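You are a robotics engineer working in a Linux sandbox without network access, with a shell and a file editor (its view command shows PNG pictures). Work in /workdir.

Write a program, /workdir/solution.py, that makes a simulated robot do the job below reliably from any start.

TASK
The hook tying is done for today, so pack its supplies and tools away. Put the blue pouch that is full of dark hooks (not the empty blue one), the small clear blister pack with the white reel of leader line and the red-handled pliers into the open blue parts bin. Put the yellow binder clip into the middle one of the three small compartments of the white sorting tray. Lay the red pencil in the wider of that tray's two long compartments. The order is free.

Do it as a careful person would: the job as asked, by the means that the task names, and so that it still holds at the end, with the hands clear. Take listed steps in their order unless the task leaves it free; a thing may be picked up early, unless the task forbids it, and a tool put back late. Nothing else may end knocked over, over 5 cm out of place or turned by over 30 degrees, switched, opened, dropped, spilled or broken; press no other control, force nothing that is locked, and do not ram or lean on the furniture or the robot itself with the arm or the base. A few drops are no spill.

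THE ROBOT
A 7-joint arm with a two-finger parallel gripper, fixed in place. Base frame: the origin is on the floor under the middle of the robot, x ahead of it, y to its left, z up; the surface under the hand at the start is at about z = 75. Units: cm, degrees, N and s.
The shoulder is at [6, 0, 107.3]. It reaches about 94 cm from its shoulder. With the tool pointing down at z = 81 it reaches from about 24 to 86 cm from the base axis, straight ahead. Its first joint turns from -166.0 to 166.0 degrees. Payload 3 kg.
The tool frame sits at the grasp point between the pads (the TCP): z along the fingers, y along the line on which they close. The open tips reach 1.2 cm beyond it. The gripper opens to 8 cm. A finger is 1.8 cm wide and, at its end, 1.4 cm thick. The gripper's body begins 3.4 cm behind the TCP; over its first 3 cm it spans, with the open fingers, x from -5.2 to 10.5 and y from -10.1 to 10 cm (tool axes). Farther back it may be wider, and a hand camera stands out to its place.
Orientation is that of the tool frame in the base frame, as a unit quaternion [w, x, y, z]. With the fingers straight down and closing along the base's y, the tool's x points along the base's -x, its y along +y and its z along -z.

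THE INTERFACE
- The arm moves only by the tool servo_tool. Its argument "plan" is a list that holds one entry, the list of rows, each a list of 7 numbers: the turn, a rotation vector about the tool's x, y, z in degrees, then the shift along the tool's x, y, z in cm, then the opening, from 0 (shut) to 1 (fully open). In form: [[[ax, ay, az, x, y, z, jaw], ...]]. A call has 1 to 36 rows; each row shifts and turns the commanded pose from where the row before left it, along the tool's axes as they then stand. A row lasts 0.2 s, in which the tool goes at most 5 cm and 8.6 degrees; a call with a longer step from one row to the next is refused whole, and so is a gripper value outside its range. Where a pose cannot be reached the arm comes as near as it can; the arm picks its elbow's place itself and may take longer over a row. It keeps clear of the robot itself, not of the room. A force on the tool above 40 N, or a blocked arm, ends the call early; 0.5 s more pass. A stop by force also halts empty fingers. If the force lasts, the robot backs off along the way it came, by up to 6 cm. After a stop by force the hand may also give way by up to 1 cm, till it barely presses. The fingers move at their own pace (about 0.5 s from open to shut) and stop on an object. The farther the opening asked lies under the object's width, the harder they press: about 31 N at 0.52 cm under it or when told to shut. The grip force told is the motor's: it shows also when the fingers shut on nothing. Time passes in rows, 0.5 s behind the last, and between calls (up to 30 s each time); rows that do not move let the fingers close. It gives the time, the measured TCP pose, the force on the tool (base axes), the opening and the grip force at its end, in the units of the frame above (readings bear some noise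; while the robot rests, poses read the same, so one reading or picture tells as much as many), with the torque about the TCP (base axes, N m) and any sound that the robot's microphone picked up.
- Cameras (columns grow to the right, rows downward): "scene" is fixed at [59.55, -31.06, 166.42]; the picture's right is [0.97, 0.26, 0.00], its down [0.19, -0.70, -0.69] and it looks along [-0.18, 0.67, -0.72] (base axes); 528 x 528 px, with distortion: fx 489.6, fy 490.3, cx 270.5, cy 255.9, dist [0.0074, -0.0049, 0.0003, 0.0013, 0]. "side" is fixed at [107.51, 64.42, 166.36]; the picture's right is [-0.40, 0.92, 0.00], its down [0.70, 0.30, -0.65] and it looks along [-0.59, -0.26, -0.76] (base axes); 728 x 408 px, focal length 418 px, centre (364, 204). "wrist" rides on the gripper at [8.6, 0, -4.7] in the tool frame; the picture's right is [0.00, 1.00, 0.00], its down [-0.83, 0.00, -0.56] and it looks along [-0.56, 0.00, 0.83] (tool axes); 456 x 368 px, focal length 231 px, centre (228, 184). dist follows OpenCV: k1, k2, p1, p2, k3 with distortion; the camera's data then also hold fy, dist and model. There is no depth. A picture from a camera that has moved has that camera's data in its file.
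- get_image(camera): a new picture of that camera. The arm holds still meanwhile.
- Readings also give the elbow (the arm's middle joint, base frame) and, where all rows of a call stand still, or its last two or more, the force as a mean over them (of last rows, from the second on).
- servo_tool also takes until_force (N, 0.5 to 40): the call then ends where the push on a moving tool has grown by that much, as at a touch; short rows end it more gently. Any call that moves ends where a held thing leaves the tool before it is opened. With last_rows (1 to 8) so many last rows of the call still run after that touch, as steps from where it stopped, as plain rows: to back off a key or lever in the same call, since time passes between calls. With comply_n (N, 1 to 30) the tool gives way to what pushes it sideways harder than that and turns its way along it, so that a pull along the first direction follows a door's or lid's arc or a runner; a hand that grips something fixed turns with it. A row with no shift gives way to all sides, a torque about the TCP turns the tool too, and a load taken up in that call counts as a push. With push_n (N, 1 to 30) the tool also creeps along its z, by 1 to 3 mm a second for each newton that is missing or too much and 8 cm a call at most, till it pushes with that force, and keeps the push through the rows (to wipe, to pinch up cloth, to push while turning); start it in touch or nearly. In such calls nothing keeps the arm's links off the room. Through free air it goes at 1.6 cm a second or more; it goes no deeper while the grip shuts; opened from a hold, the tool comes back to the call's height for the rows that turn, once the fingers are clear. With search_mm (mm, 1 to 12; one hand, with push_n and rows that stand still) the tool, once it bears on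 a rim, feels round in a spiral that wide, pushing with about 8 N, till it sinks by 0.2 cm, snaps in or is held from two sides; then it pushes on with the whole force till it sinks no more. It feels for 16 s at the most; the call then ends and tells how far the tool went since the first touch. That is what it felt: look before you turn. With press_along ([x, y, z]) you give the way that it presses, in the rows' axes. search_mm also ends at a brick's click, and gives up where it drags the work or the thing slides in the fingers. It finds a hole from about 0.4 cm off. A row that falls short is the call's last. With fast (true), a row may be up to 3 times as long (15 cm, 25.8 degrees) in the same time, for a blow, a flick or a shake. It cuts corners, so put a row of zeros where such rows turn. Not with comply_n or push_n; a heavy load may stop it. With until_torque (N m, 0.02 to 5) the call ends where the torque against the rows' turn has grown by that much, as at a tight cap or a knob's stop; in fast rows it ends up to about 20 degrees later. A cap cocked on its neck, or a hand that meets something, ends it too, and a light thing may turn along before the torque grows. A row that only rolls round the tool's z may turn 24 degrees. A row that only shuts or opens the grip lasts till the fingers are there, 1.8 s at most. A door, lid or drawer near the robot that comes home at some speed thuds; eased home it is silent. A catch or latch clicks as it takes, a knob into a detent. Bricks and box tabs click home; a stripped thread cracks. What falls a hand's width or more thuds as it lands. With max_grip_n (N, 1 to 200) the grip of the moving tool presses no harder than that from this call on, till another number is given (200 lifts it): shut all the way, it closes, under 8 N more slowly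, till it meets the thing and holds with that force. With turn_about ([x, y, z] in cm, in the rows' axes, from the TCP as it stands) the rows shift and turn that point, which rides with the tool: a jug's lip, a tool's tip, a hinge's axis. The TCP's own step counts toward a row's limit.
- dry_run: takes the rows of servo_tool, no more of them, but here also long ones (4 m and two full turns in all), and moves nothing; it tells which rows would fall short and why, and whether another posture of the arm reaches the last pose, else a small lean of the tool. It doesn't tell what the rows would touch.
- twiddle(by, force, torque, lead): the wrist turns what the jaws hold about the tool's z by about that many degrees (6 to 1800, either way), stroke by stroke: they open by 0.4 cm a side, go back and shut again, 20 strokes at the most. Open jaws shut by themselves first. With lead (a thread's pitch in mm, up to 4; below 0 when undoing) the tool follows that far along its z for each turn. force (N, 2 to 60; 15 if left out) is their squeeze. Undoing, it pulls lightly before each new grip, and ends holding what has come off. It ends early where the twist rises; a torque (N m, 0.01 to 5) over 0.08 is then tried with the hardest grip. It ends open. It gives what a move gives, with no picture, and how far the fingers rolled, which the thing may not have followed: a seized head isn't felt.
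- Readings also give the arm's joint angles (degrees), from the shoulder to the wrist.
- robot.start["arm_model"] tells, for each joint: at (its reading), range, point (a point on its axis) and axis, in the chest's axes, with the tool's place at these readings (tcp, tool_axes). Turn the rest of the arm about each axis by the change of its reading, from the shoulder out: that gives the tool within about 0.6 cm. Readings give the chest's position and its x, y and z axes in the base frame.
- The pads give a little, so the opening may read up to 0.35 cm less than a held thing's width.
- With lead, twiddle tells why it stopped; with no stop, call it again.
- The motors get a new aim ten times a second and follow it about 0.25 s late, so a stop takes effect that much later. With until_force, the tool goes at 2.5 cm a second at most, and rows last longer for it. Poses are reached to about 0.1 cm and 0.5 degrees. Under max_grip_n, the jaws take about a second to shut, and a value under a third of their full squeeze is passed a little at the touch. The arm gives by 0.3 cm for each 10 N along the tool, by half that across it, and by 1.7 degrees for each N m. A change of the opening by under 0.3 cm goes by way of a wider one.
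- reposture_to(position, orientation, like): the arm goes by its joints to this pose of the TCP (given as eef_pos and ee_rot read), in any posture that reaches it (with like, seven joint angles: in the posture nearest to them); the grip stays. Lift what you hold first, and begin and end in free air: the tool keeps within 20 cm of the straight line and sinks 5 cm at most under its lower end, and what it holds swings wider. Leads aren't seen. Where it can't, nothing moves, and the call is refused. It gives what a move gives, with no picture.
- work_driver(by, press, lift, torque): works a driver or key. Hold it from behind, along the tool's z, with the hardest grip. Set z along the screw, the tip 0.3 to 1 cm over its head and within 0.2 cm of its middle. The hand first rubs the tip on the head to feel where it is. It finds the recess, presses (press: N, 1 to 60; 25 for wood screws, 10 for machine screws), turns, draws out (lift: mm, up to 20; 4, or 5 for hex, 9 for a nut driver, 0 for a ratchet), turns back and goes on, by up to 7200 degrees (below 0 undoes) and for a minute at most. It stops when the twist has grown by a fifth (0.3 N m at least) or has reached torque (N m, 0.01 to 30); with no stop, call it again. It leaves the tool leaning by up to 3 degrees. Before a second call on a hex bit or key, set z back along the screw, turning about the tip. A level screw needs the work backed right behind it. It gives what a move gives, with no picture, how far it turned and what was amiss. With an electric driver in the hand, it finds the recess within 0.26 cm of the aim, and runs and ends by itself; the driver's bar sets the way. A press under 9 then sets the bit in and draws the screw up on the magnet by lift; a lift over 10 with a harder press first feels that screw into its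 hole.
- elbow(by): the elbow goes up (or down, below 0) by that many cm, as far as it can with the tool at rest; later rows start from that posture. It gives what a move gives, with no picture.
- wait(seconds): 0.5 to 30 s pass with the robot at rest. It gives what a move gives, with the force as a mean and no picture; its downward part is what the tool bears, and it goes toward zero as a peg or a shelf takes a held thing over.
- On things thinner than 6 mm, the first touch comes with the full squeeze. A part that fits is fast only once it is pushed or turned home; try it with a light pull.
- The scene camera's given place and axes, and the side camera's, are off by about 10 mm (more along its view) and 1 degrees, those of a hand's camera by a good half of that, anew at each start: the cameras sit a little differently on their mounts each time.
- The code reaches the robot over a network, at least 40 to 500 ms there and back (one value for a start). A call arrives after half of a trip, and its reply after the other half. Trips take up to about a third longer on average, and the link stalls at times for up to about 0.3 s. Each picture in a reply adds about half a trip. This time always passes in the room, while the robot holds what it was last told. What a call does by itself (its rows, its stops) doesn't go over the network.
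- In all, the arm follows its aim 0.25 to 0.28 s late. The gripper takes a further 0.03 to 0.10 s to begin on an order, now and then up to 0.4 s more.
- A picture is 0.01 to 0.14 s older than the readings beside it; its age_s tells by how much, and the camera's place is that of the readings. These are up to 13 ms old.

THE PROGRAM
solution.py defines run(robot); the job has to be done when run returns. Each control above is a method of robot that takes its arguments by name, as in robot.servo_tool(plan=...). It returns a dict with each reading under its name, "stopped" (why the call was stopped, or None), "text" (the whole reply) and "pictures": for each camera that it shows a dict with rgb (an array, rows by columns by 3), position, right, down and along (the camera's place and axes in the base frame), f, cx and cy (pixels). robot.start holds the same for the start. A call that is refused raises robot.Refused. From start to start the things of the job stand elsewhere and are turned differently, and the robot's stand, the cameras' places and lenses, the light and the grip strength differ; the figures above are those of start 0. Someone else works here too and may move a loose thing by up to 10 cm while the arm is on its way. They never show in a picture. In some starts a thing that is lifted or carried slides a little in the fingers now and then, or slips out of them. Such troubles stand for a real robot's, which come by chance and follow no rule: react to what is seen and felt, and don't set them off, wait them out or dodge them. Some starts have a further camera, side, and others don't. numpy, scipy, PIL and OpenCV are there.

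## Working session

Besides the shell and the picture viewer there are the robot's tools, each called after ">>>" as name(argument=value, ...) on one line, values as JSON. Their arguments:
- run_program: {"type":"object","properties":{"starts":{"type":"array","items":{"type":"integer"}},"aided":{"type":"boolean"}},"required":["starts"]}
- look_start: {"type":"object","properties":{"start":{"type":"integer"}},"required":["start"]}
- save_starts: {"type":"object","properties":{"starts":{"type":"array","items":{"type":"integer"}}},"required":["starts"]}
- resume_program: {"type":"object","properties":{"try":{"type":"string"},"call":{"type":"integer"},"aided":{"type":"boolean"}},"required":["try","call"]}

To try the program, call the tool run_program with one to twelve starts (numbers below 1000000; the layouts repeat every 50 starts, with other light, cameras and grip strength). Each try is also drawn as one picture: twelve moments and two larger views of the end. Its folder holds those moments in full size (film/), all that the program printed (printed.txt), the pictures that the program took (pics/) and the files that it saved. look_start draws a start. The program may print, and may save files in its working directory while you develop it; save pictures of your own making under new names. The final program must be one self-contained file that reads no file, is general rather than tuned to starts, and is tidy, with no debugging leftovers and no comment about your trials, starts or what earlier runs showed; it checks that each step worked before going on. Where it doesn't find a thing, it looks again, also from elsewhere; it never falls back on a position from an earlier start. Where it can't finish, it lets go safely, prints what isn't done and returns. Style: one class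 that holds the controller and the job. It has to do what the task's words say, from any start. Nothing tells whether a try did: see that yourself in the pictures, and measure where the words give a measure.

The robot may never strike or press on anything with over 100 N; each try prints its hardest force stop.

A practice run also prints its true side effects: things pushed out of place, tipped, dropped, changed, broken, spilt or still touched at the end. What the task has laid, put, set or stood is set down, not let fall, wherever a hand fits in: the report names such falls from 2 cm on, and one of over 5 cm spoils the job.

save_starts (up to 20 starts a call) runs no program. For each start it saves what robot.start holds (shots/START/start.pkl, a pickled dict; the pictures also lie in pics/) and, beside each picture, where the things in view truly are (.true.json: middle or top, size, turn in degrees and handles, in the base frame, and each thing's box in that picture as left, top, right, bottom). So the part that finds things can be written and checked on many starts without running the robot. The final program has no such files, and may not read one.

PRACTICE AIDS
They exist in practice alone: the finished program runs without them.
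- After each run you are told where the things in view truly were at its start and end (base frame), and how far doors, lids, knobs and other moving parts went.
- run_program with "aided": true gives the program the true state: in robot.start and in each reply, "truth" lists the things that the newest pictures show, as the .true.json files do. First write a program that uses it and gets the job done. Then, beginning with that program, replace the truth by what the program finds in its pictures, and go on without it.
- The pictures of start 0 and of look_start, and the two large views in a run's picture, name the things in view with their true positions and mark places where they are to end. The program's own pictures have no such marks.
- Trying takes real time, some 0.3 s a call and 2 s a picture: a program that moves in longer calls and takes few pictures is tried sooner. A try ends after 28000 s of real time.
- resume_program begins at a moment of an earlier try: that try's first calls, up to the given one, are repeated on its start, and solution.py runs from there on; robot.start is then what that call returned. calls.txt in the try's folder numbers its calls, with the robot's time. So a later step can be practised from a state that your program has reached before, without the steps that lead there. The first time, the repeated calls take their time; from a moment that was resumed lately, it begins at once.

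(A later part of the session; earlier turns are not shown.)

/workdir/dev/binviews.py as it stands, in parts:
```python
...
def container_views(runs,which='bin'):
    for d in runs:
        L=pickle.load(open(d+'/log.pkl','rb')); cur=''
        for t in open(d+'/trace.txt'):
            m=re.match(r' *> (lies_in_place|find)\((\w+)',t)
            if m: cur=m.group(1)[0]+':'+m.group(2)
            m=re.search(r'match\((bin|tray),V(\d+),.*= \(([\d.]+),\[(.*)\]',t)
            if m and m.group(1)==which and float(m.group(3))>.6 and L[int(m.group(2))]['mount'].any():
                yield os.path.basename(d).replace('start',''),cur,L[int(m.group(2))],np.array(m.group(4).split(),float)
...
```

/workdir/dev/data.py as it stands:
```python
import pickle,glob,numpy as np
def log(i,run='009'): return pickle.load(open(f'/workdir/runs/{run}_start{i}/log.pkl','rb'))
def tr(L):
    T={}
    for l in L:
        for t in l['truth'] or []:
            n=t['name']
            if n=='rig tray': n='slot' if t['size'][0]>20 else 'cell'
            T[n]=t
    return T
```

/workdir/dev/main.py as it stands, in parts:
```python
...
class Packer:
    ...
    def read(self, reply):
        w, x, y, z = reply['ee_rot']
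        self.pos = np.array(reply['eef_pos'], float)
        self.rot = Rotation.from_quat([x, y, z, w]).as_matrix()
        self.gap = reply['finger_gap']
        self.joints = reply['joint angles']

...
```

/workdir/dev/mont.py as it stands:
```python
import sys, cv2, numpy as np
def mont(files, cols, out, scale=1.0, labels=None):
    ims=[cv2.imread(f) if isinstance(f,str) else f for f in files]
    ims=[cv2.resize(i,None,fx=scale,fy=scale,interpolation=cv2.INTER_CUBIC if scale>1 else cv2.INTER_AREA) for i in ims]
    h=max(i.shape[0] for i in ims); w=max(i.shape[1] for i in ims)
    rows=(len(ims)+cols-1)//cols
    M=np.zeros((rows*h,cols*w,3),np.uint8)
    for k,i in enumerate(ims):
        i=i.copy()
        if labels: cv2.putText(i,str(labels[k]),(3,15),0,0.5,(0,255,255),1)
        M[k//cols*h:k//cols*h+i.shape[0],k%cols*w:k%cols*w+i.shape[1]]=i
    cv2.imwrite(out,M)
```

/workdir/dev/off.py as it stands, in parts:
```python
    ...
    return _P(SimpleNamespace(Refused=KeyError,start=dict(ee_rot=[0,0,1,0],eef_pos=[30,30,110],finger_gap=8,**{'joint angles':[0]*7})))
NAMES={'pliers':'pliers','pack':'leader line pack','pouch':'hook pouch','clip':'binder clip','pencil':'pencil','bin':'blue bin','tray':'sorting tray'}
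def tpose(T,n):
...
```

View /workdir/dev/a.png

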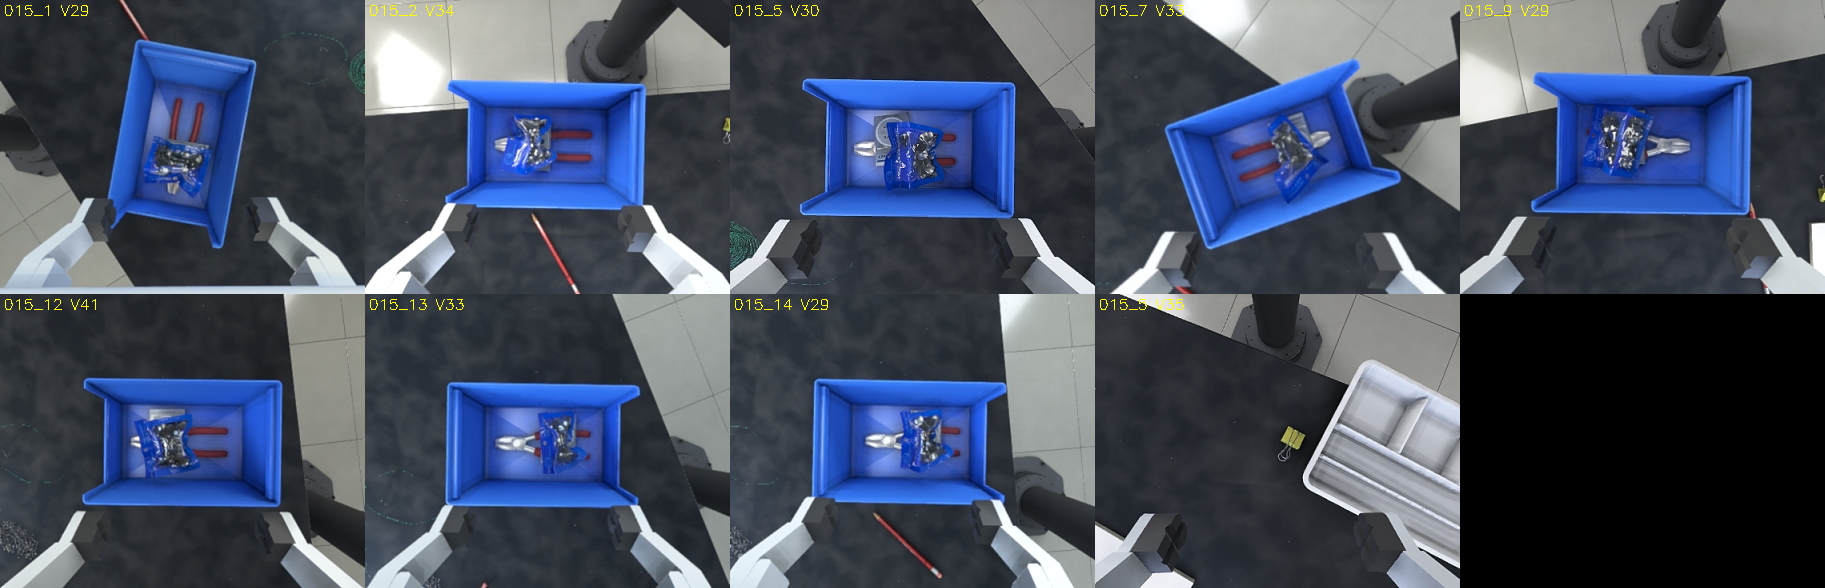

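```bash
cd /workdir && export OMP_NUM_THREADS=1 OPENBLAS_NUM_THREADS=1; cat > dev/t6.py <<'EOF'
exec(open('/workdir/dev/off.py').read())
import glob,re
from mont import mont
ims=[];labs=[]
for d in sorted(glob.glob('runs/01[235]_*')):
    L=pickle.load(open(d+'/log.pkl','rb'))
    for k,l in enumerate(L):
        if len(l['load']) and 5.4<l['gap']<6.3:
            t=[t for t in l['truth'] if t['name']=='leader line pack']
            rel=(np.array(t[0]['centre'])-l['p'])@l['R'] if t else None
            print(d[5:],k,l['gap'],rel,end=' | '); ims.append(l['pic']['rgb'][120:,80:376,::-1].copy()); labs.append(d[5:].replace('start',''))
mont(ims[:18],6,'dev/a.png',scale=0.9,labels=labs)
EOF
python dev/t6.py
```

```text
012_start0 22 5.53 [-0.14 -0.04  0.41] | 012_start4 102 5.53 [-0.04 -0.01  0.44] | 013_start10 40 6.04 [ 0.12 -0.    0.38] | 013_start11 31 5.55 [-0.11 -0.06  0.43] | 013_start4 28 5.54 [-0.23  0.02  0.54] | 013_start6 22 5.54 [-0.08 -0.02  0.44] | 013_start8 36 6.19 [-0.17 -0.05  0.41] | 015_start1 22 5.5 [-0.08  0.02  0.6 ] | 015_start12 34 5.58 [0.28 0.04 0.56] | 015_start13 26 5.54 [-0.05 -0.01  0.9 ] | 015_start14 22 5.57 [-0.12  0.05  0.62] | 015_start2 27 5.52 [-0.03  0.04  0.87] | 015_start5 22 5.56 [ 0.03 -0.02  0.61] | 015_start7 26 5.56 [-0.29  0.    0.53] | 015_start9 22 5.54 [0.09 0.01 0.68] | 
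```

View /workdir/dev/a.png

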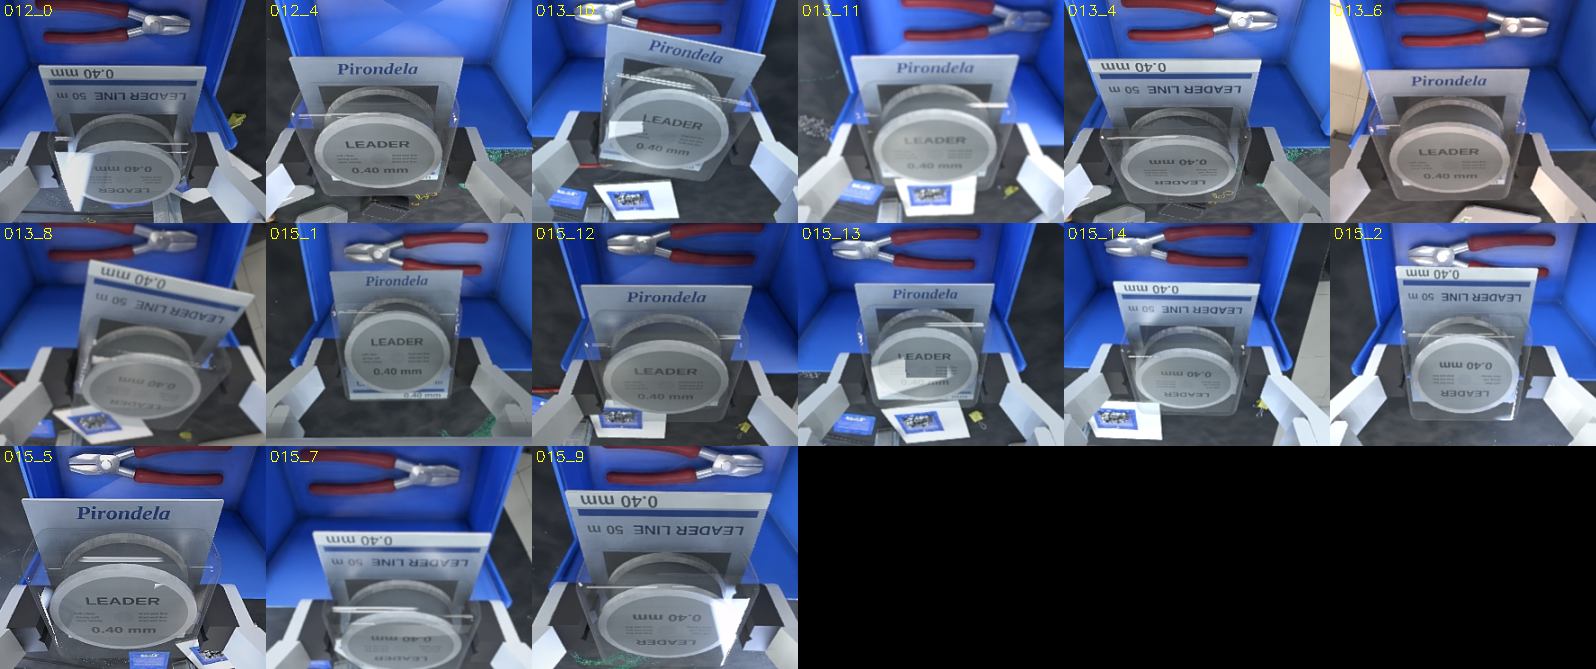

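```bash
cd /workdir; ls; ls dev; wc -l dev/main.py; sed -n 1,330p dev/main.py
```

```text
__pycache__
dev
pics
runs
shots
solution.py
start0
a.png
b.png
base.py
binviews.py
build.sh
c.png
data.py
e1.py
e2.py
e3.py
e4.py
e5.py
e6.py
e7.py
e8.py
ed.py
main.py
main_v1.py
mont.py
mounts.pkl
o1.txt
o2.txt
off.py
old
p.out
show.py
sv.py
sv2.py
t0.py
t1.py
t2.py
t3.py
t4.py
t5.py
t6.py
tb.sh
tr.sh
trailer.py
truth.py
v0.py
x1.py
983 dev/main.py
"""Packs the hook-tying things away: pliers, line pack and hook pouch into the blue bin,
the binder clip and the pencil into their compartments of the sorting tray.

Lengths are in cm and angles in degrees, in the robot's base frame. The pose of a thing is
(x, y, z of what it rests on, yaw). Things are found by matching simple shape models to
the pictures; grips and places are chosen by trying the hand's shape against what stands around.
"""
import functools
import itertools
from types import SimpleNamespace

import cv2
import numpy as np
from scipy import fft
from scipy.optimize import least_squares, minimize
from scipy.spatial.transform import Rotation

TABLE = 75.0
SHOULDER = np.array([6.0, 0.0, 107.3])
DOWN = np.diag([-1.0, 1.0, -1.0])
CAMERA_AT = np.array([8.6, 0.0, -4.7])
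CAMERA_TILT = 34.0
FULL_GAP = 8.0
TIP = 1.23
HOVER = 9.0
ATTEMPTS = 4
REACH = 71.0
WRIST_UNDERSIDE = np.array([(x, y, -6.0) for x in np.linspace(-5, 5, 8) for y in np.linspace(-5, 5, 8)])
RED, YELLOW, BLUE, LIGHT, PALE, SOLID, GREY, THIN, HOOKS, UNSEEN = range(10)

# What the hand must keep clear of, as blocks (x0, x1, y0, y1, height) in each thing's own frame.
BLOCKS = {
    'bin': [(-7.5, -6.8, -11.8, 11.8, 12.5), (6.8, 7.5, -11.8, 11.8, 12.5),
            (-7.5, 7.5, 10.0, 11.8, 12.5), (-7.5, 7.5, -11.8, -11.0, 6.9),
            (-7.5, 7.5, -11.8, 11.8, 0.4)],
    'tray': [(-13.0, 13.0, -8.5, -7.4, 3.5), (-13.0, 13.0, 7.4, 8.5, 3.5),
             (-13.0, -11.8, -8.5, 8.5, 3.5), (11.8, 13.0, -8.5, 8.5, 3.5),
             (-13.0, 13.0, -0.25, 0.2, 3.2), (-13.0, 13.0, 3.95, 4.4, 3.2),
             (-4.1, -3.65, -8.5, 0.0, 3.2), (3.65, 4.1, -8.5, 0.0, 3.2),
             (-13.0, 13.0, -8.5, 8.5, 0.4)],
    'pliers': [(-8.6, 1.6, -2.7, 2.7, 1.6), (1.6, 8.6, -1.3, 1.3, 1.4)],
    'pack': [(-3.1, 3.1, -4.4, 4.4, 1.9)],
    'pouch': [(-6.0, 6.0, -6.0, 6.0, 2.2)],
    'clip': [(-1.1, 3.4, -1.25, 1.25, 2.0)],
    'pencil': [(-8.6, 8.6, -0.4, 0.4, 0.8)],
}

# Where each thing goes: the container, and the compartment as (x0, x1, y0, y1) in its frame.
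BIN_INSIDE = (-6.8, 6.8, -11.0, 11.0)
GOALS = {
    'pliers': ('bin', BIN_INSIDE),
    'pack': ('bin', BIN_INSIDE),
    'pouch': ('bin', BIN_INSIDE),
    'clip': ('tray', (-3.65, 3.65, -7.4, -0.25)),
    'pencil': ('tray', (-11.8, 11.8, 0.2, 3.95)),
}

# For each thing: the finger gaps that mean it is held, and how far to open to let it go.
HOLDS = {'pliers': ((3.8, 6.4), 1.2), 'pack': ((5.0, 6.6), 1.0), 'pouch': ((0.12, 5.0), 4.0),
         'clip': ((1.0, 3.3), 0.6), 'pencil': ((0.4, 1.2), 1.2)}
# How far over the table the fingertips shut, and how hard (N).
CLEARANCE = {'pliers': 0.25, 'pack': 0.35, 'pouch': 0.0, 'clip': 0.2, 'pencil': 0.06}
SQUEEZE = {'pouch': 10.0}
PRESS = 4.0
# The match above which a close view surely shows the thing, and what else could pass for it.
SURE = {'bin': 0.7, 'tray': 0.8, 'pliers': 0.62, 'pack': 0.68, 'pouch': 0.55, 'clip': 0.55, 'pencil': 0.5}
LOOKALIKES = {'pencil': ('pliers', 'bin')}
# The pliers may lie open: each handle swung out by one of these angles about the pivot.
SWINGS = (0, 4, 8, 12, 16)
PIVOT = 4.6
# What shows a thing in the bin: a colour class, in a patch of at least this width and area.
SIGNS = {'pliers': (RED, 0.6, 6), 'pack': (PALE, 3.0, 7), 'pouch': (HOOKS, 1.8, 6)}


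def spin(axis, angle):
    """Rotation matrix about the x (0), y (1) or z (2) axis."""
    c, s = np.cos(np.radians(angle)), np.sin(np.radians(angle))
    i, j = (axis + 1) % 3, (axis + 2) % 3
    m = np.eye(3)
    m[i, i], m[i, j], m[j, i], m[j, j] = c, -s, s, c
    return m


def to_base(points, pose):
    return np.asarray(points, float) @ spin(2, pose[3]).T + pose[:3]


def to_local(points, pose):
    return (np.asarray(points, float) - pose[:3]) @ spin(2, pose[3])


def lattice(x0, x1, y0, y1, z0, z1, step):
    """Points that fill a box, its faces included."""
    axes = [np.linspace(a, b, int(np.ceil(abs(b - a) / step)) + 1)
            for a, b in ((x0, x1), (y0, y1), (z0, z1))]
    return np.stack(np.meshgrid(*axes), -1).reshape(-1, 3)


def ramp(value, low, high):
    return np.clip((value - low) / (high - low), 0.0, 1.0)


def bearing(point):
    return np.degrees(np.arctan2(point[1] - SHOULDER[1], point[0] - SHOULDER[0]))


def polar(radius, angle, z):
    return np.array([*(SHOULDER + spin(2, angle)[:, 0] * radius)[:2], z])


def wrap(angle):
    return (angle + 180.0) % 360.0 - 180.0


class Packer:
    """The arm's controller and the job. A step that doesn't work raises RuntimeError."""

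    def __init__(self, robot):
        self.robot = robot
        self.read(robot.start)
        self.aim = (self.pos, self.rot)
        self.jaw = FULL_GAP
        self.load = np.empty((0, 3))
        self.covered = None
        self.mount = np.zeros(6)
        self.swing = 0
        self.body = self.body_points()
        self.where = {}
        self.tall = []
        self.overview = []
        self.close_view = None
        self.taken_from = None
        self.tried = {name: [] for name in GOALS}
        self.packed = set()
        self.troubles = (RuntimeError, robot.Refused)

    # ------------------------------------------------------------------ the arm

    def read(self, reply):
        w, x, y, z = reply['ee_rot']
        self.pos = np.array(reply['eef_pos'], float)
        self.rot = Rotation.from_quat([x, y, z, w]).as_matrix()
        self.gap = reply['finger_gap']
        self.joints = reply['joint angles']

    @staticmethod
    def hand(yaw, pitch=0.0, roll=0.0):
        """Tool axes with the fingers down; the camera is on the side away from yaw, and pitch raises it."""
        return spin(2, yaw) @ DOWN @ spin(1, pitch) @ spin(0, roll)

    @staticmethod
    def state_of(pos, rot):
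        """A tool pose as (x, y, z, lean about x, lean about y, yaw), the yaw within the wrist's range."""
        axis = np.cross((0, 0, -1.0), rot[:, 2])
        lean = axis * np.arccos(np.clip(-rot[2, 2], -1, 1)) / max(np.linalg.norm(axis), 1e-9)
        level = Rotation.from_rotvec(-lean).as_matrix() @ rot @ DOWN
        middle = bearing(pos) + 45
        yaw = middle + wrap(np.degrees(np.arctan2(level[1, 0], level[0, 0])) - middle)
        return np.array([*pos, *np.degrees(lean[:2]), yaw])

    def pose_of(self, state):
        lean = Rotation.from_rotvec((*state[3:5], 0), degrees=True).as_matrix()
        return state[:3], lean @ self.hand(state[5])

    @staticmethod
    def posture(pos, rot):
        """How the arm stands, elbow up, for a tool pose: the wrist's centre, its distance from the
        shoulder, the upper arm's lean and the angles of the last two joints."""
        down = rot[:, 2]
        flange = pos - 20.7 * down
        forearm = flange - SHOULDER
        for _ in range(3):
            back = (forearm @ down) * down - forearm
            back /= max(np.linalg.norm(back), 1e-6)
            wrist = flange + 8.8 * back
            out = wrist - SHOULDER
            span, level = np.linalg.norm(out), np.hypot(out[0], out[1])
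            slope = np.arctan2(out[2], level)
            upper = slope + np.arccos(np.clip((span ** 2 - 477.8) / (65.32 * span), -1, 1))
            lower = slope - np.arccos(np.clip((span ** 2 + 477.8) / (78.6 * span), -1, 1)) - 0.21
            forearm = np.array([*(out[:2] * np.cos(lower) / level), np.sin(lower)])
        bend = np.degrees(np.arccos(np.clip(forearm @ down, -1, 1))) * np.sign(back @ (SHOULDER - flange))
        return SimpleNamespace(wrist=wrist, span=span, lean=75.4 - np.degrees(upper), bend=bend,
                               roll=-np.degrees(np.arctan2(back @ rot[:, 1], back @ rot[:, 0])))

    def spare_reach(self, pos, rot):
        return REACH - self.posture(pos, rot).span

    def reachable(self, pos, rot):
        arm = self.posture(pos, rot)
        turn = bearing(pos) - self.state_of(pos, rot)[5]
        return (26 < arm.span <= REACH and arm.bend > 12 and -195 < turn < 105
                and -195 < turn + wrap(arm.roll - turn) < 105)

    def follow(self, states, speed=22.0, touch=None):
        """Moves through some states, easing in and out. With touch (N), tells if it met something."""
        states = np.vstack([self.state_of(*self.aim), *states])
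        steps = np.diff(states, axis=0)
        effort = np.maximum(np.linalg.norm(steps[:, :3], axis=1) / (0.2 * speed),
                            np.linalg.norm(steps[:, 3:], axis=1) / 7.0) + 1e-6
        count = int(np.ceil(effort.sum())) + 2
        pace = np.minimum(3, np.minimum(np.arange(count) + 1, count - np.arange(count)))
        marks = np.cumsum(pace) / pace.sum() * effort.sum()
        path = np.array([np.interp(marks, np.r_[0, np.cumsum(effort)], column) for column in states.T]).T
        for first in range(0, count, 36):
            poses = [self.aim] + [self.pose_of(state) for state in path[first:first + 36]]
            rows = [[*Rotation.from_matrix(r0.T @ r1).as_rotvec(degrees=True).tolist(),
                     *(r0.T @ (p1 - p0)).tolist(), float(self.jaw / FULL_GAP)]
                    for (p0, r0), (p1, r1) in zip(poses, poses[1:])]
            reply = self.robot.servo_tool(plan=[rows], **({'until_force': touch} if touch else {}))
            self.read(reply)
            self.aim = poses[-1]
            turn_error = Rotation.from_matrix(self.rot.T @ self.aim[1]).magnitude()
            error = max(np.linalg.norm(self.pos - self.aim[0]), 20 * turn_error)
            if reply['stopped'] and 'as much as was asked' in reply['stopped']:
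                self.aim = (np.array([*self.aim[0][:2], self.pos[2]]), self.aim[1])
                return True
            if error > 0.45:
                self.aim = (self.pos, self.rot)
            if reply['stopped'] or error > 1.5:
                raise RuntimeError(reply['stopped'] or 'the arm fell short')
        return False

    def move(self, pos, rot=None, **options):
        return self.follow([self.state_of(pos, self.aim[1] if rot is None else rot)], **options)

    def rise(self, height, **options):
        return self.move(self.aim[0] + (0, 0, height), **options)

    def set_jaw(self, opening, rows=3, **options):
        """Opens or shuts the fingers; if they catch on the table, it lifts them a little and goes on."""
        self.jaw = min(opening, FULL_GAP)
        plan = [[[0, 0, 0, 0, 0, 0, float(self.jaw / FULL_GAP)]] * rows]
        for _ in range(3):
            reply = self.robot.servo_tool(plan=plan, **options)
            self.read(reply)
            if not reply['stopped']:
                break
            self.aim = (self.pos, self.rot)
            self.rise(0.08)

    # ------------------------------------------------------------------ keeping clear

    @staticmethod
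    def finger_points(opening):
        """Points on each of the two fingers, in the tool's frame."""
        sections = ((TIP, 1.34), (-0.6, 1.34), (-1.0, 1.62), (-1.4, 1.9), (-1.8, 2.17),
                    (-2.2, 2.44), (-3.4, 2.44))
        finger = np.vstack([lattice(-0.9, 0.9, opening / 2, opening / 2 + thick, z, z, 0.95)
                            for z, thick in sections])
        return finger, finger * (1, -1, 1)

    @staticmethod
    def body_points():
        """Points on the underside of the gripper's body, camera and flange, in the tool's frame."""
        plates = [(-1.8, 1.8, -10.2, 10.2, -3.4), (-2.4, 2.4, -10.2, 10.2, -8.0),
                  (-5.3, -2.9, -1.7, 1.7, -4.3), (-5.3, -2.9, -1.7, 1.7, -8.0),
                  (7.4, 10.8, -1.5, 1.5, -5.0), (3.1, 10.8, -1.5, 1.5, -7.0),
                  (-4.3, 4.3, -8.8, 4.3, -10.6), (-4.5, 4.5, -4.5, 4.5, -17.0)]
        return np.vstack([lattice(x0, x1, y0, y1, z, z, 1.3) for x0, x1, y0, y1, z in plates])

    def obstacles(self, skip=None):
        """All known blocks, as rows of (x, y, z, yaw, x0, x1, y0, y1, height)."""
        rows = [(*pose, *block) for name, pose in self.where.items()
                if name != skip and name not in self.packed for block in BLOCKS[name]]
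        return np.array(rows + [(*pose, *block) for pose, block in self.tall]).reshape(-1, 9)

    @staticmethod
    def ground(points, blocks, margin):
        """The height of what stands under some points, or within a margin beside them."""
        c, s = np.cos(np.radians(blocks[:, 3])), np.sin(np.radians(blocks[:, 3]))
        dx, dy = points[:, :1] - blocks[:, 0], points[:, 1:2] - blocks[:, 1]
        x, y = c * dx + s * dy, c * dy - s * dx
        over = ((x > blocks[:, 4] - margin) & (x < blocks[:, 5] + margin)
                & (y > blocks[:, 6] - margin) & (y < blocks[:, 7] + margin))
        return np.where(over, blocks[:, 2] + blocks[:, 8], TABLE).max(1, initial=TABLE)

    def lowest(self, pos, rot, points, blocks, margin):
        """How low the TCP can come down at a place before the wrist or some points of the tool land."""
        wrist = self.posture(pos, rot).wrist + WRIST_UNDERSIDE
        points = np.vstack([points @ rot.T + pos, wrist])
        return pos[2] + (self.ground(points, blocks, margin) - points[:, 2]).max()

    def travel(self, pos, rot, skip=None):
        """Goes to a pose, rising on the way as far as the hand and its load need."""
        start, goal = self.state_of(*self.aim), self.state_of(pos, rot)
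        count = int(max(np.linalg.norm((goal - start)[:2]) / 2, np.abs(goal - start)[3:].max() / 8)) + 2
        path = np.linspace(start, goal, count)
        points = np.vstack([self.body, *self.finger_points(max(self.jaw, self.gap)), self.load])
        blocks = self.obstacles(skip)
        for state in path:
            at, axes = self.pose_of(state)
            while self.spare_reach(at, axes) < 0:
                at[:2] -= spin(2, bearing(at))[:2, 0] * 0.5
            over_table = TABLE + 4.5 - (points @ axes[2]).min()
            state[2] = max(state[2], over_table, self.lowest(at, axes, points, blocks, 2.5) + 2.0)
        height = np.minimum(np.maximum.accumulate(path[:, 2]), np.maximum.accumulate(path[::-1, 2])[::-1])
        padded = np.pad(height, 1, 'edge')
        path[:, 2] = np.maximum(padded[:-2], np.maximum(height, padded[2:]))
        self.follow([*path, goal], speed=15.0 if len(self.load) else 22.0)
        if abs(self.joints[2]) > 25:
            self.read(self.robot.elbow(by=20))

    def look_at(self, point, distance, tilt=CAMERA_TILT, yaw=None):
        """Takes a picture of a point; with the full tilt the camera looks straight down."""
        now = self.state_of(*self.aim)[5] if yaw is None else yaw
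        options = []
        for heading, pitch in itertools.product(now + np.arange(-180, 180, 10), {tilt, 22, 10, 0}):
            rot = self.hand(heading, pitch)
            pos = point[:3] - rot @ (spin(1, -CAMERA_TILT)[:, 2] * distance + CAMERA_AT)
            if self.reachable(pos, rot) and pos[2] > TABLE + 14:
                arm = self.posture(pos, rot)
                cramp = max(0, 15 - arm.lean) + max(0, 35 - arm.bend) / 2
                options.append((abs(self.state_of(pos, rot)[5] - now) / 12 + abs(pitch - tilt) + cramp, pos, rot))
        if not options:
            nearer = polar(np.clip(np.hypot(*(point[:3] - SHOULDER)[:2]) - 4, 35, 90), bearing(point), point[2])
            return self.look_at(nearer, distance + 1, tilt, yaw)
        self.travel(*min(options, key=lambda option: option[0])[1:])
        return self.snap()

    # ------------------------------------------------------------------ pictures

    def view_of(self, picture, on_wrist):
        """A picture as maps of colour classes, with its camera and the hand masked out."""
        rgb = picture['rgb'].astype(np.float32)
        top, low = rgb.max(2), rgb.min(2)
        neutral = (low > 90) & (top < 245) & (top < 1.4 * low)
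        if neutral.sum() > 300:
            cast = np.median(rgb[neutral] / rgb[neutral].mean(1, keepdims=True), 0)
            rgb /= cast
```

```bash
cd /workdir; sed -n 330,660p dev/main.py
```

```text
            rgb /= cast
        r, g, b = cv2.split(rgb)
        cloth, white = np.percentile(rgb.max(2), [12, 98])
        level = (rgb.max(2) - cloth) / max(white - cloth, 120.0)
        maps = np.zeros((*r.shape, UNSEEN + 1), np.float32)
        maps[..., RED] = ramp((r - np.maximum(g, b)) / (r + 25), 0.15, 0.35)
        maps[..., YELLOW] = ramp((np.minimum(r, g) - b - 0.7 * np.abs(r - g)) / (g + 25), 0.09, 0.26)
        blueness = (b - (r + g) / 2) / (b + 40)
        maps[..., BLUE] = ramp(blueness, 0.25, 0.42)
        maps[..., SOLID] = ramp(level, 0.13, 0.36)
        maps[..., LIGHT] = maps[..., SOLID] * (1 - maps[..., [RED, YELLOW, BLUE]].max(2))
        maps[..., PALE] = maps[..., LIGHT] * (1 - ramp(blueness, 0.17, 0.25))
        maps[..., GREY] = (rgb.mean(2) - cloth) / max(white - cloth, 120.0)
        reddish = cv2.dilate(maps[..., RED], np.ones((7, 7), np.uint8))
        dark = 1 - np.max([ramp(level, 0.2, 0.45), maps[..., BLUE], reddish], 0)
        around = cv2.medianBlur(picture['rgb'][..., 1].copy(), 9)
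        maps[..., THIN] = ramp(np.abs(picture['rgb'][..., 1] - around.astype(np.float32)), 5, 25)
        maps[..., HOOKS] = (ramp(cv2.blur(maps[..., THIN], (11, 11)), 0.15, 0.35)
                            * ramp(cv2.blur(dark, (11, 11)), 0.1, 0.35))
        blank = np.eye(UNSEEN + 1)[UNSEEN]
        maps[[0, -1]] = maps[:, [0, -1]] = blank
        view = SimpleNamespace(
            maps=maps, on_wrist=on_wrist, eye=np.array(picture['position'], float),
            axes=np.array([picture[k] for k in ('right', 'down', 'along')], float),
            focal=np.array([picture['f'], picture.get('fy', picture['f'])]),
            centre=np.array([picture['cx'], picture['cy']]), dist=picture.get('dist'))
        if on_wrist:
            hidden = np.zeros(r.shape, np.uint8)
            for part in [*self.finger_points(self.gap), self.load]:
                part = part @ self.rot.T + self.pos
                part = part[(part - view.eye) @ view.axes[2] > 1.0]
                if len(part):
                    hull = cv2.convexHull(self.project(view, part).astype(np.int32))
                    cv2.fillConvexPoly(hidden, hull, 1)
            hidden[-12:] = 1
            if self.covered is not None:
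                hidden[self.covered] = 1
            pad = 15 if self.mount.any() else 45
            maps[cv2.dilate(hidden, np.ones((pad, pad), np.uint8)) > 0] = blank
        return view

    def snap(self, camera='wrist'):
        picture = self.robot.get_image(camera=camera)['pictures'][camera]
        return self.view_of(picture, camera == 'wrist')

    def camera_of(self, view, mount=None):
        """Place and axes of a view's camera, corrected for how it sits on the wrist."""
        if not view.on_wrist:
            return view.eye, view.axes
        mount = self.mount if mount is None else mount
        return (view.eye + mount[:3] @ view.axes,
                Rotation.from_rotvec(mount[3:], degrees=True).as_matrix() @ view.axes)

    def project(self, view, points):
        eye, axes = self.camera_of(view)
        q = (points - eye) @ axes.T
        xy = q[..., :2] / np.maximum(q[..., 2:], 1e-3)
        if view.dist is not None:
            rr = np.minimum((xy ** 2).sum(-1, keepdims=True), 1.0)
            xy = xy * (1 + rr * (view.dist[0] + rr * (view.dist[1] + rr * view.dist[4])))
        return np.clip(xy * view.focal + view.centre, -5000, 5000)

    def sample(self, view, points):
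        """The view's colour classes at points in space."""
        pixels = np.clip(self.project(view, points), 0, np.array(view.maps.shape[1::-1]) - 1.001)
        whole = pixels.astype(int)
        col, row = whole[..., 0], whole[..., 1]
        part = (pixels - whole).astype(np.float32)
        a, b = part[..., :1], part[..., 1:]
        return ((view.maps[row, col] * (1 - a) + view.maps[row, col + 1] * a) * (1 - b)
                + (view.maps[row + 1, col] * (1 - a) + view.maps[row + 1, col + 1] * a) * b)

    # ------------------------------------------------------------------ finding things

    @staticmethod
    @functools.lru_cache(maxsize=None)
    def appearance(name, swing):
        """How a thing looks: groups of (colour class, weight, points in its frame)."""
        step = 0.5 if name in ('bin', 'tray') else 0.3 if name == 'pouch' else 0.15
        grid = lattice(-16.5, 16.5, -16.5, 16.5, 0, 0, step)
        x, y = grid[:, 0], grid[:, 1]

        def box(x0, x1, y0, y1):
            return np.maximum(np.maximum(x0 - x, x - x1), np.maximum(y0 - y, y - y1))

        def band(colour, weight, distance, near, far, z):
            return colour, weight, grid[(distance > near) & (distance <= far)] + (0, 0, z)

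        def patch(colour, weight, distance, z, inner=9.0, outer=0.9):
            return [band(colour, weight, distance, -inner, 0, z),
                    band(colour, -weight, distance, 0, outer, z)]

        if name == 'bin':
            rim = box(-7.5, 7.5, -11.8, 11.8)
            return [band(BLUE, 1.0, rim, -9, 0, 12.5), band(BLUE, -1.0, rim, 0, 2.5, 12.5)]
        if name == 'tray':
            return patch(LIGHT, 1.0, box(-13, 13, -8.5, 8.5), 3.4, outer=2.0)
        if name == 'pliers':
            along, out, _ = (np.c_[x - PIVOT, np.abs(y), 0 * x] @ spin(2, -swing) + (PIVOT, 0, 0)).T
            middle = np.interp(along, (-8.6, -5.0, -1.5, 1.6), (2.05, 2.02, 1.75, 1.3))
            handles = np.maximum(np.abs(out - middle) - 0.77, np.abs(along + 3.5) - 5.1)
            head = box(3.2, 8.3, -0.75, 0.75)
            return [*patch(RED, 0.8, handles, 0.9), band(LIGHT, 0.2, head, -9, 0, 1.0),
                    band(RED, -0.5, head, -9, 0, 1.0)]
        if name == 'pack':
            card, reel = box(-3.1, 3.1, -4.4, 4.4), np.hypot(x, y)
            return [band(LIGHT, 0.8, card, -1.0, 0, 0.3), band(SOLID, -1.0, card, 0, 1.0, 0.3),
                    band(LIGHT, 0.2, reel, -1, 1.8, 1.7)]
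        if name == 'pouch':
            lump = np.hypot(x, y)
            return [band(BLUE, 0.8, lump, 2.8, 5.2, 1.0), band(BLUE, -0.8, lump, 8.0, 9.5, 1.0),
                    band(HOOKS, 0.45, lump, -1, 2.8, 1.6), band(BLUE, -0.55, lump, -1, 2.2, 1.6)]
        if name == 'clip':
            wires, beside = box(1.7, 3.4, -0.8, 0.8), box(-3.4, 3.4, -3.4, 3.4)
            beside[(box(-1.7, 1.7, -1.9, 1.9) < 0) | (box(0, 4, -1.2, 1.2) < 0)] = 9
            return [*patch(YELLOW, 0.9, box(-1.13, 1.13, -1.3, 1.3), 0.9),
                    band(THIN, 0.3, wires, -9, 0, 1.0), band(THIN, -0.3, beside, -9, 0, 1.0)]
        return patch(RED, 1.1, box(-6.7, 6.7, -0.35, 0.35), 0.4, outer=1.0)

    def search(self, name, view, centre, radius, rest=TABLE):
        """The best few (score, pose) for a thing within a radius of a point, in one view."""
        groups = self.appearance(name, self.swing)
        step = 0.6 if name in ('bin', 'tray') else 0.4 if name == 'pouch' else 0.25
        half = int(max(np.hypot(*p[:, :2].T).max() for _, _, p in groups) / step) + 2
        size = fft.next_fast_len(2 * (int(radius / step) + half), real=True)
        u, v = np.meshgrid(*[(np.arange(size) - size // 2) * step] * 2)
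        height = rest + groups[0][2][0, 2]
        maps = self.sample(view, np.dstack([u + centre[0], v + centre[1], np.full(u.shape, height)]))
        used = sorted({colour for colour, _, _ in groups} | {UNSEEN})
        spectra = fft.rfft2(maps[..., used].transpose(2, 0, 1))
        best, yaws = np.full(u.shape, -9.0), np.zeros(u.shape)
        period = {'pliers': 360, 'clip': 360, 'pouch': 1}.get(name, 180)
        for yaw in range(0, period, {'pencil': 4, 'clip': 15}.get(name, 7)):
            kernels = np.zeros((len(used), size, size), np.float32)
            for colour, weight, points in groups:
                col, row = -np.rint((points @ spin(2, yaw).T)[:, :2] / step).astype(int).T
                np.add.at(kernels[used.index(colour)], (row, col), weight / len(points))
                np.add.at(kernels[-1], (row, col), 0.6 * min(weight, 0) / len(points))
            score = fft.irfft2((spectra * fft.rfft2(kernels)).sum(0), u.shape)
            yaws[score > best] = yaw
            best = np.maximum(best, score)
        best[np.hypot(u, v) > radius] = -9
        found = []
        for _ in range(3):
            at = np.unravel_index(best.argmax(), best.shape)
            found.append((best[at], np.array([u[at] + centre[0], v[at] + centre[1], rest, yaws[at]])))
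            best[np.hypot(u - u[at], v - v[at]) < 0.6 * half * step + 2] = -9
        return found

    def refine(self, name, views, pose):
        """Fits a thing's look closely to some views, and its height if two show it; gives (score, pose)."""
        terms = []
        for view in views:
            groups = [(c, w, p[self.sample(view, to_base(p, pose))[:, UNSEEN] < 0.01], len(p))
                      for c, w, p in self.appearance(name, self.swing)]
            if all(len(p) > 0.4 * whole for _, _, p, whole in groups):
                terms.append((view, np.vstack([p for _, _, p, _ in groups]),
                              np.concatenate([np.full(len(p), c) for c, _, p, _ in groups]),
                              np.concatenate([np.full(len(p), w / len(p)) for _, w, p, _ in groups])))
        if not terms:
            return 0.0, pose

        stiffness = 0.02 if len(terms) > 1 else 0.5

        def misfit(trial):
            scores = [self.sample(view, to_base(points, trial))[np.arange(len(points)), colours] @ weights
                      for view, points, colours, weights in terms]
            return stiffness * abs(trial[2] - pose[2]) + 1e-4 * abs(trial[3] - pose[3]) - np.mean(scores)

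        simplex = np.vstack([pose, pose + np.diag([0.4, 0.4, 0.4, 4.0])])
        fit = minimize(misfit, pose, method='Nelder-Mead',
                       options=dict(initial_simplex=simplex, xatol=0.03, fatol=1e-3, maxfev=250))
        return -fit.fun, fit.x

    @staticmethod
    def outline(name):
        """Points on a container's upper edges, and their outward normals."""
        a, b, z, corner = (7.55, 11.8, 12.5, 1.5) if name == 'bin' else (13.0, 8.5, 3.4, 2.5)
        front = 6.9 if name == 'bin' else z
        sides = [(lattice(corner - a, a - corner, b, b, z, z, 0.7), (0, 1, 0)),
                 (lattice(corner - a, a - corner, -b, -b, front, front, 0.7), (0, -1, 0)),
                 (lattice(a, a, corner - b, b - corner, z, z, 0.7), (1, 0, 0)),
                 (lattice(-a, -a, corner - b, b - corner, z, z, 0.7), (-1, 0, 0))]
        return (np.vstack([p for p, _ in sides]),
                np.vstack([np.tile(n, (len(p), 1)) for p, n in sides]).astype(float))

    def edges(self, name, view, pose, reach):
        """Looks for a container's edge across each outline point: rays, and which are seen and found."""
        points, normals = self.outline(name)
        t = np.arange(-reach - 0.4, reach + 0.41, 0.04)
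        lines = to_base(points[:, None] + normals[:, None] * t[:, None], pose)
        maps = self.sample(view, lines)
        profile = maps[..., BLUE if name == 'bin' else GREY]
        drop = -np.gradient(cv2.GaussianBlur(profile, (0, 0), 2, sigmaY=0.01), axis=1) / 0.04
        peak = (drop * (np.abs(t) <= reach)).argmax(1)
        strength = drop[np.arange(len(peak)), peak]
        weights = np.clip(drop - 0.4 * strength[:, None], 0, None) * (np.abs(t - t[peak, None]) < 0.4) + 1e-9
        spots = (lines * weights[..., None]).sum(1) / weights.sum(1)[:, None]
        eye, axes = self.camera_of(view)
        to_eye = to_local(eye, pose) - points
        overhang = 0.2 if name == 'tray' else -0.05
        seen = (maps[..., UNSEEN].max(1) < 0.01) & ((to_eye * normals).sum(1) < overhang * to_eye[:, 2])
        return (spots - eye) @ axes.T, seen, seen & (strength > 0.35)

    def fit_container(self, name, views, pose, calibrate=False):
        """Fits the bin's or tray's edges to views, if asked with the wrist camera's mount; till that
        is known, the height may give a little. Gives (share of the edges in sight that fit, pose)."""
        points, normals = self.outline(name)
        pose = np.array([pose[0], pose[1], TABLE, pose[3]])
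        stiffness = (0.01, 0.01, 10.0 if calibrate or self.mount.any() else 0.05, 0.01)
        for reach in (2.0, 1.2, 0.7, 0.4):
            sightings = [self.edges(name, view, pose, reach) for view in views]
            before = np.array([pose[0], pose[1], TABLE, pose[3]])

            def offsets(x):
                out = []
                for view, (rays, _, found) in zip(views, sightings):
                    eye, axes = self.camera_of(view, x[4:] if calibrate else self.mount)
                    rays = rays[found] @ axes
                    spots = eye + rays * ((x[2] + points[found, 2] - eye[2]) / rays[:, 2])[:, None]
                    out.append(((to_local(spots, x[:4]) - points[found]) * normals[found]).sum(1))
                return np.concatenate([*out, stiffness * (x[:4] - before), 0.05 * x[4:]])

            guess = np.r_[pose, self.mount if calibrate else []]
            fit = least_squares(offsets, guess, loss='cauchy', f_scale=reach / 8)
            pose = fit.x[:4]
            if calibrate:
                self.mount = fit.x[4:]
        fitting = np.abs(fit.fun[:-len(guess)]) < 0.3
        facing = np.vstack([normals[found] for _, _, found in sightings])[fitting]
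        if np.abs(facing).sum(0)[:2].min() < 5 or abs(pose[2] - TABLE) > 3:
            return 0.0, pose
        return fitting.sum() / sum(seen.sum() for _, seen, _ in sightings), pose

    def divider_contrast(self, view, pose):
        """How clearly the tray's two short dividers show where this pose puts them."""
        strip = lattice(-6.0, 6.0, -6.0, -1.5, 3.0, 3.0, 0.15)
        grey = self.sample(view, to_base(strip, pose))[:, GREY].reshape(-1, len(np.unique(strip[:, 0])))
        slope = np.abs(np.gradient(np.median(grey, 0)))
        near = np.abs(np.abs(np.unique(strip[:, 0])) - 3.9) < 0.9
        return slope[near].mean() / 0.15

    def match(self, name, view, centre, radius, rest=TABLE):
        """The best (score, pose) of a thing near a point, in a close view; notes how it lies."""
        results = []
        for swing in SWINGS if name == 'pliers' else (self.swing,):
            self.swing = swing
            results += [(*self.fit(name, view, pose), swing) if score > 0.2 else (0.0, pose, swing)
                        for score, pose in self.search(name, view, centre, radius, rest)[:2]
                        if not self.claimed(name, pose)]
            if any(score > 0.85 for score, _, _ in results):
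                break
        score, pose, self.swing = max(results, key=lambda result: result[0], default=(0.0, centre, self.swing))
        return score, pose

    def fit(self, name, view, pose):
        """Improves a rough pose; a container is also tried the other way round."""
        if name == 'bin':
            return max((self.fit_container(name, [view], pose + (0, 0, 0, turn)) for turn in (0, 180)),
                       key=lambda result: result[0])
        if name == 'tray':
            score, pose = self.fit_container(name, [view], pose)
            sides = [(self.divider_contrast(view, p), p) for p in (pose, pose + (0, 0, 0, 180))]
            (other, _), (contrast, pose) = sorted(sides, key=lambda side: side[0])
            return score * (contrast > max(0.12, 3 * other)), pose
        return self.refine(name, [view], pose)

    def find_tall_things(self, views, centre):
        """Blocks for light things near a point that stand as high as the hand's body.
        A column holds one if it is seen light, all the way up, from every side."""
        step = 0.5
        u, v = np.meshgrid(*[np.arange(-24, 24.1, step)] * 2)
        misses, votes, top_views = np.zeros(u.shape), np.zeros(u.shape), np.zeros(u.shape)
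        for view, z in itertools.product(views, (3.0, 6.0, 9.0, 11.0)):
            maps = self.sample(view, np.dstack([u + centre[0], v + centre[1], np.full(u.shape, TABLE + z)]))
            seen = maps[..., UNSEEN] < 0.01
            light = cv2.morphologyEx(maps[..., LIGHT], cv2.MORPH_CLOSE, np.ones((3, 3), np.uint8))
            misses += seen & (light < 0.3)
            votes += seen
            top_views += seen * (z > 10)
        filled = ((misses <= 0.04 * votes) & (top_views >= 3)).astype(np.uint8)
        blocks = []
        for contour in cv2.findContours(filled, cv2.RETR_EXTERNAL, cv2.CHAIN_APPROX_NONE)[0]:
            (col, row), (a, b), yaw = cv2.minAreaRect(contour)
            if cv2.contourArea(contour) * step ** 2 > 4:
                a, b = (a + 2) * step / 2, (b + 2) * step / 2
                pose = np.array([centre[0] - 24 + col * step, centre[1] - 24 + row * step, TABLE, yaw])
                blocks.append((pose, (-a, a, -b, b, 12.6)))
        return blocks

    def sweep(self):
        """Looks over the table from above and with the fixed cameras; gives (view, its middle, radius)."""
        scene = self.robot.start['pictures']['scene']
        along = np.array(scene['along'])
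        middle = bearing(scene['position'] + along * (TABLE - scene['position'][2]) / along[2])
        angles = middle + np.array([-24, 4, 32, 60])
        if bearing(self.pos) > angles.mean():
            angles = angles[::-1]
        views = []
        for angle in angles:
            spot = polar(60, angle, TABLE)
            views.append((self.look_at(spot, 48, 28, angle + 90), spot, 38))
        fixed = [camera for camera in self.robot.start['pictures'] if camera != 'wrist']
        return views + [(self.snap(camera), polar(58, middle + 12, TABLE), 62) for camera in fixed]

    def claimed(self, name, pose):
        """Whether a place lies on another thing that could be mistaken for this one."""
        others = [(self.where[other], other) for other in LOOKALIKES.get(name, ()) if other in self.where]
        return any((np.abs(to_local(pose[:3], at)[:2]) < np.abs(BLOCKS[other])[:, :4].max(0)[1::2] + 0.5).all()
                   for at, other in others)

    def candidates(self, name, views):
        """Likely poses of a thing in wide views, the best first."""
        found = [(score - 0.1 * (not view.on_wrist), pose) for view, spot, radius in views
                 for score, pose in self.search(name, view, spot, radius) if score > 0.35]
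        distinct = []
        for _, pose in sorted(found, key=lambda item: -item[0]):
            if (28 < np.hypot(*(pose[:3] - SHOULDER)[:2]) < 98 and not self.claimed(name, pose)
                    and all(np.hypot(*(pose - p)[:2]) > 8 for p in distinct)):
                distinct.append(pose)
        return distinct[:3]

    def inspect(self, name, guess):
        """Looks closely near a guess, if need be from other sides too; tells if the thing is there."""
        distance = {'bin': 36, 'tray': 29, 'pouch': 29}.get(name, 26)
        yaw = None
        for tilt in (CAMERA_TILT, 15, CAMERA_TILT, 15):
            view = self.look_at(np.array([*guess[:2], TABLE]), distance + 3 * (tilt < 20), tilt, yaw)
            score, pose = self.match(name, view, guess, 14)
            if score < 0.3 and yaw is not None:
                return False
```

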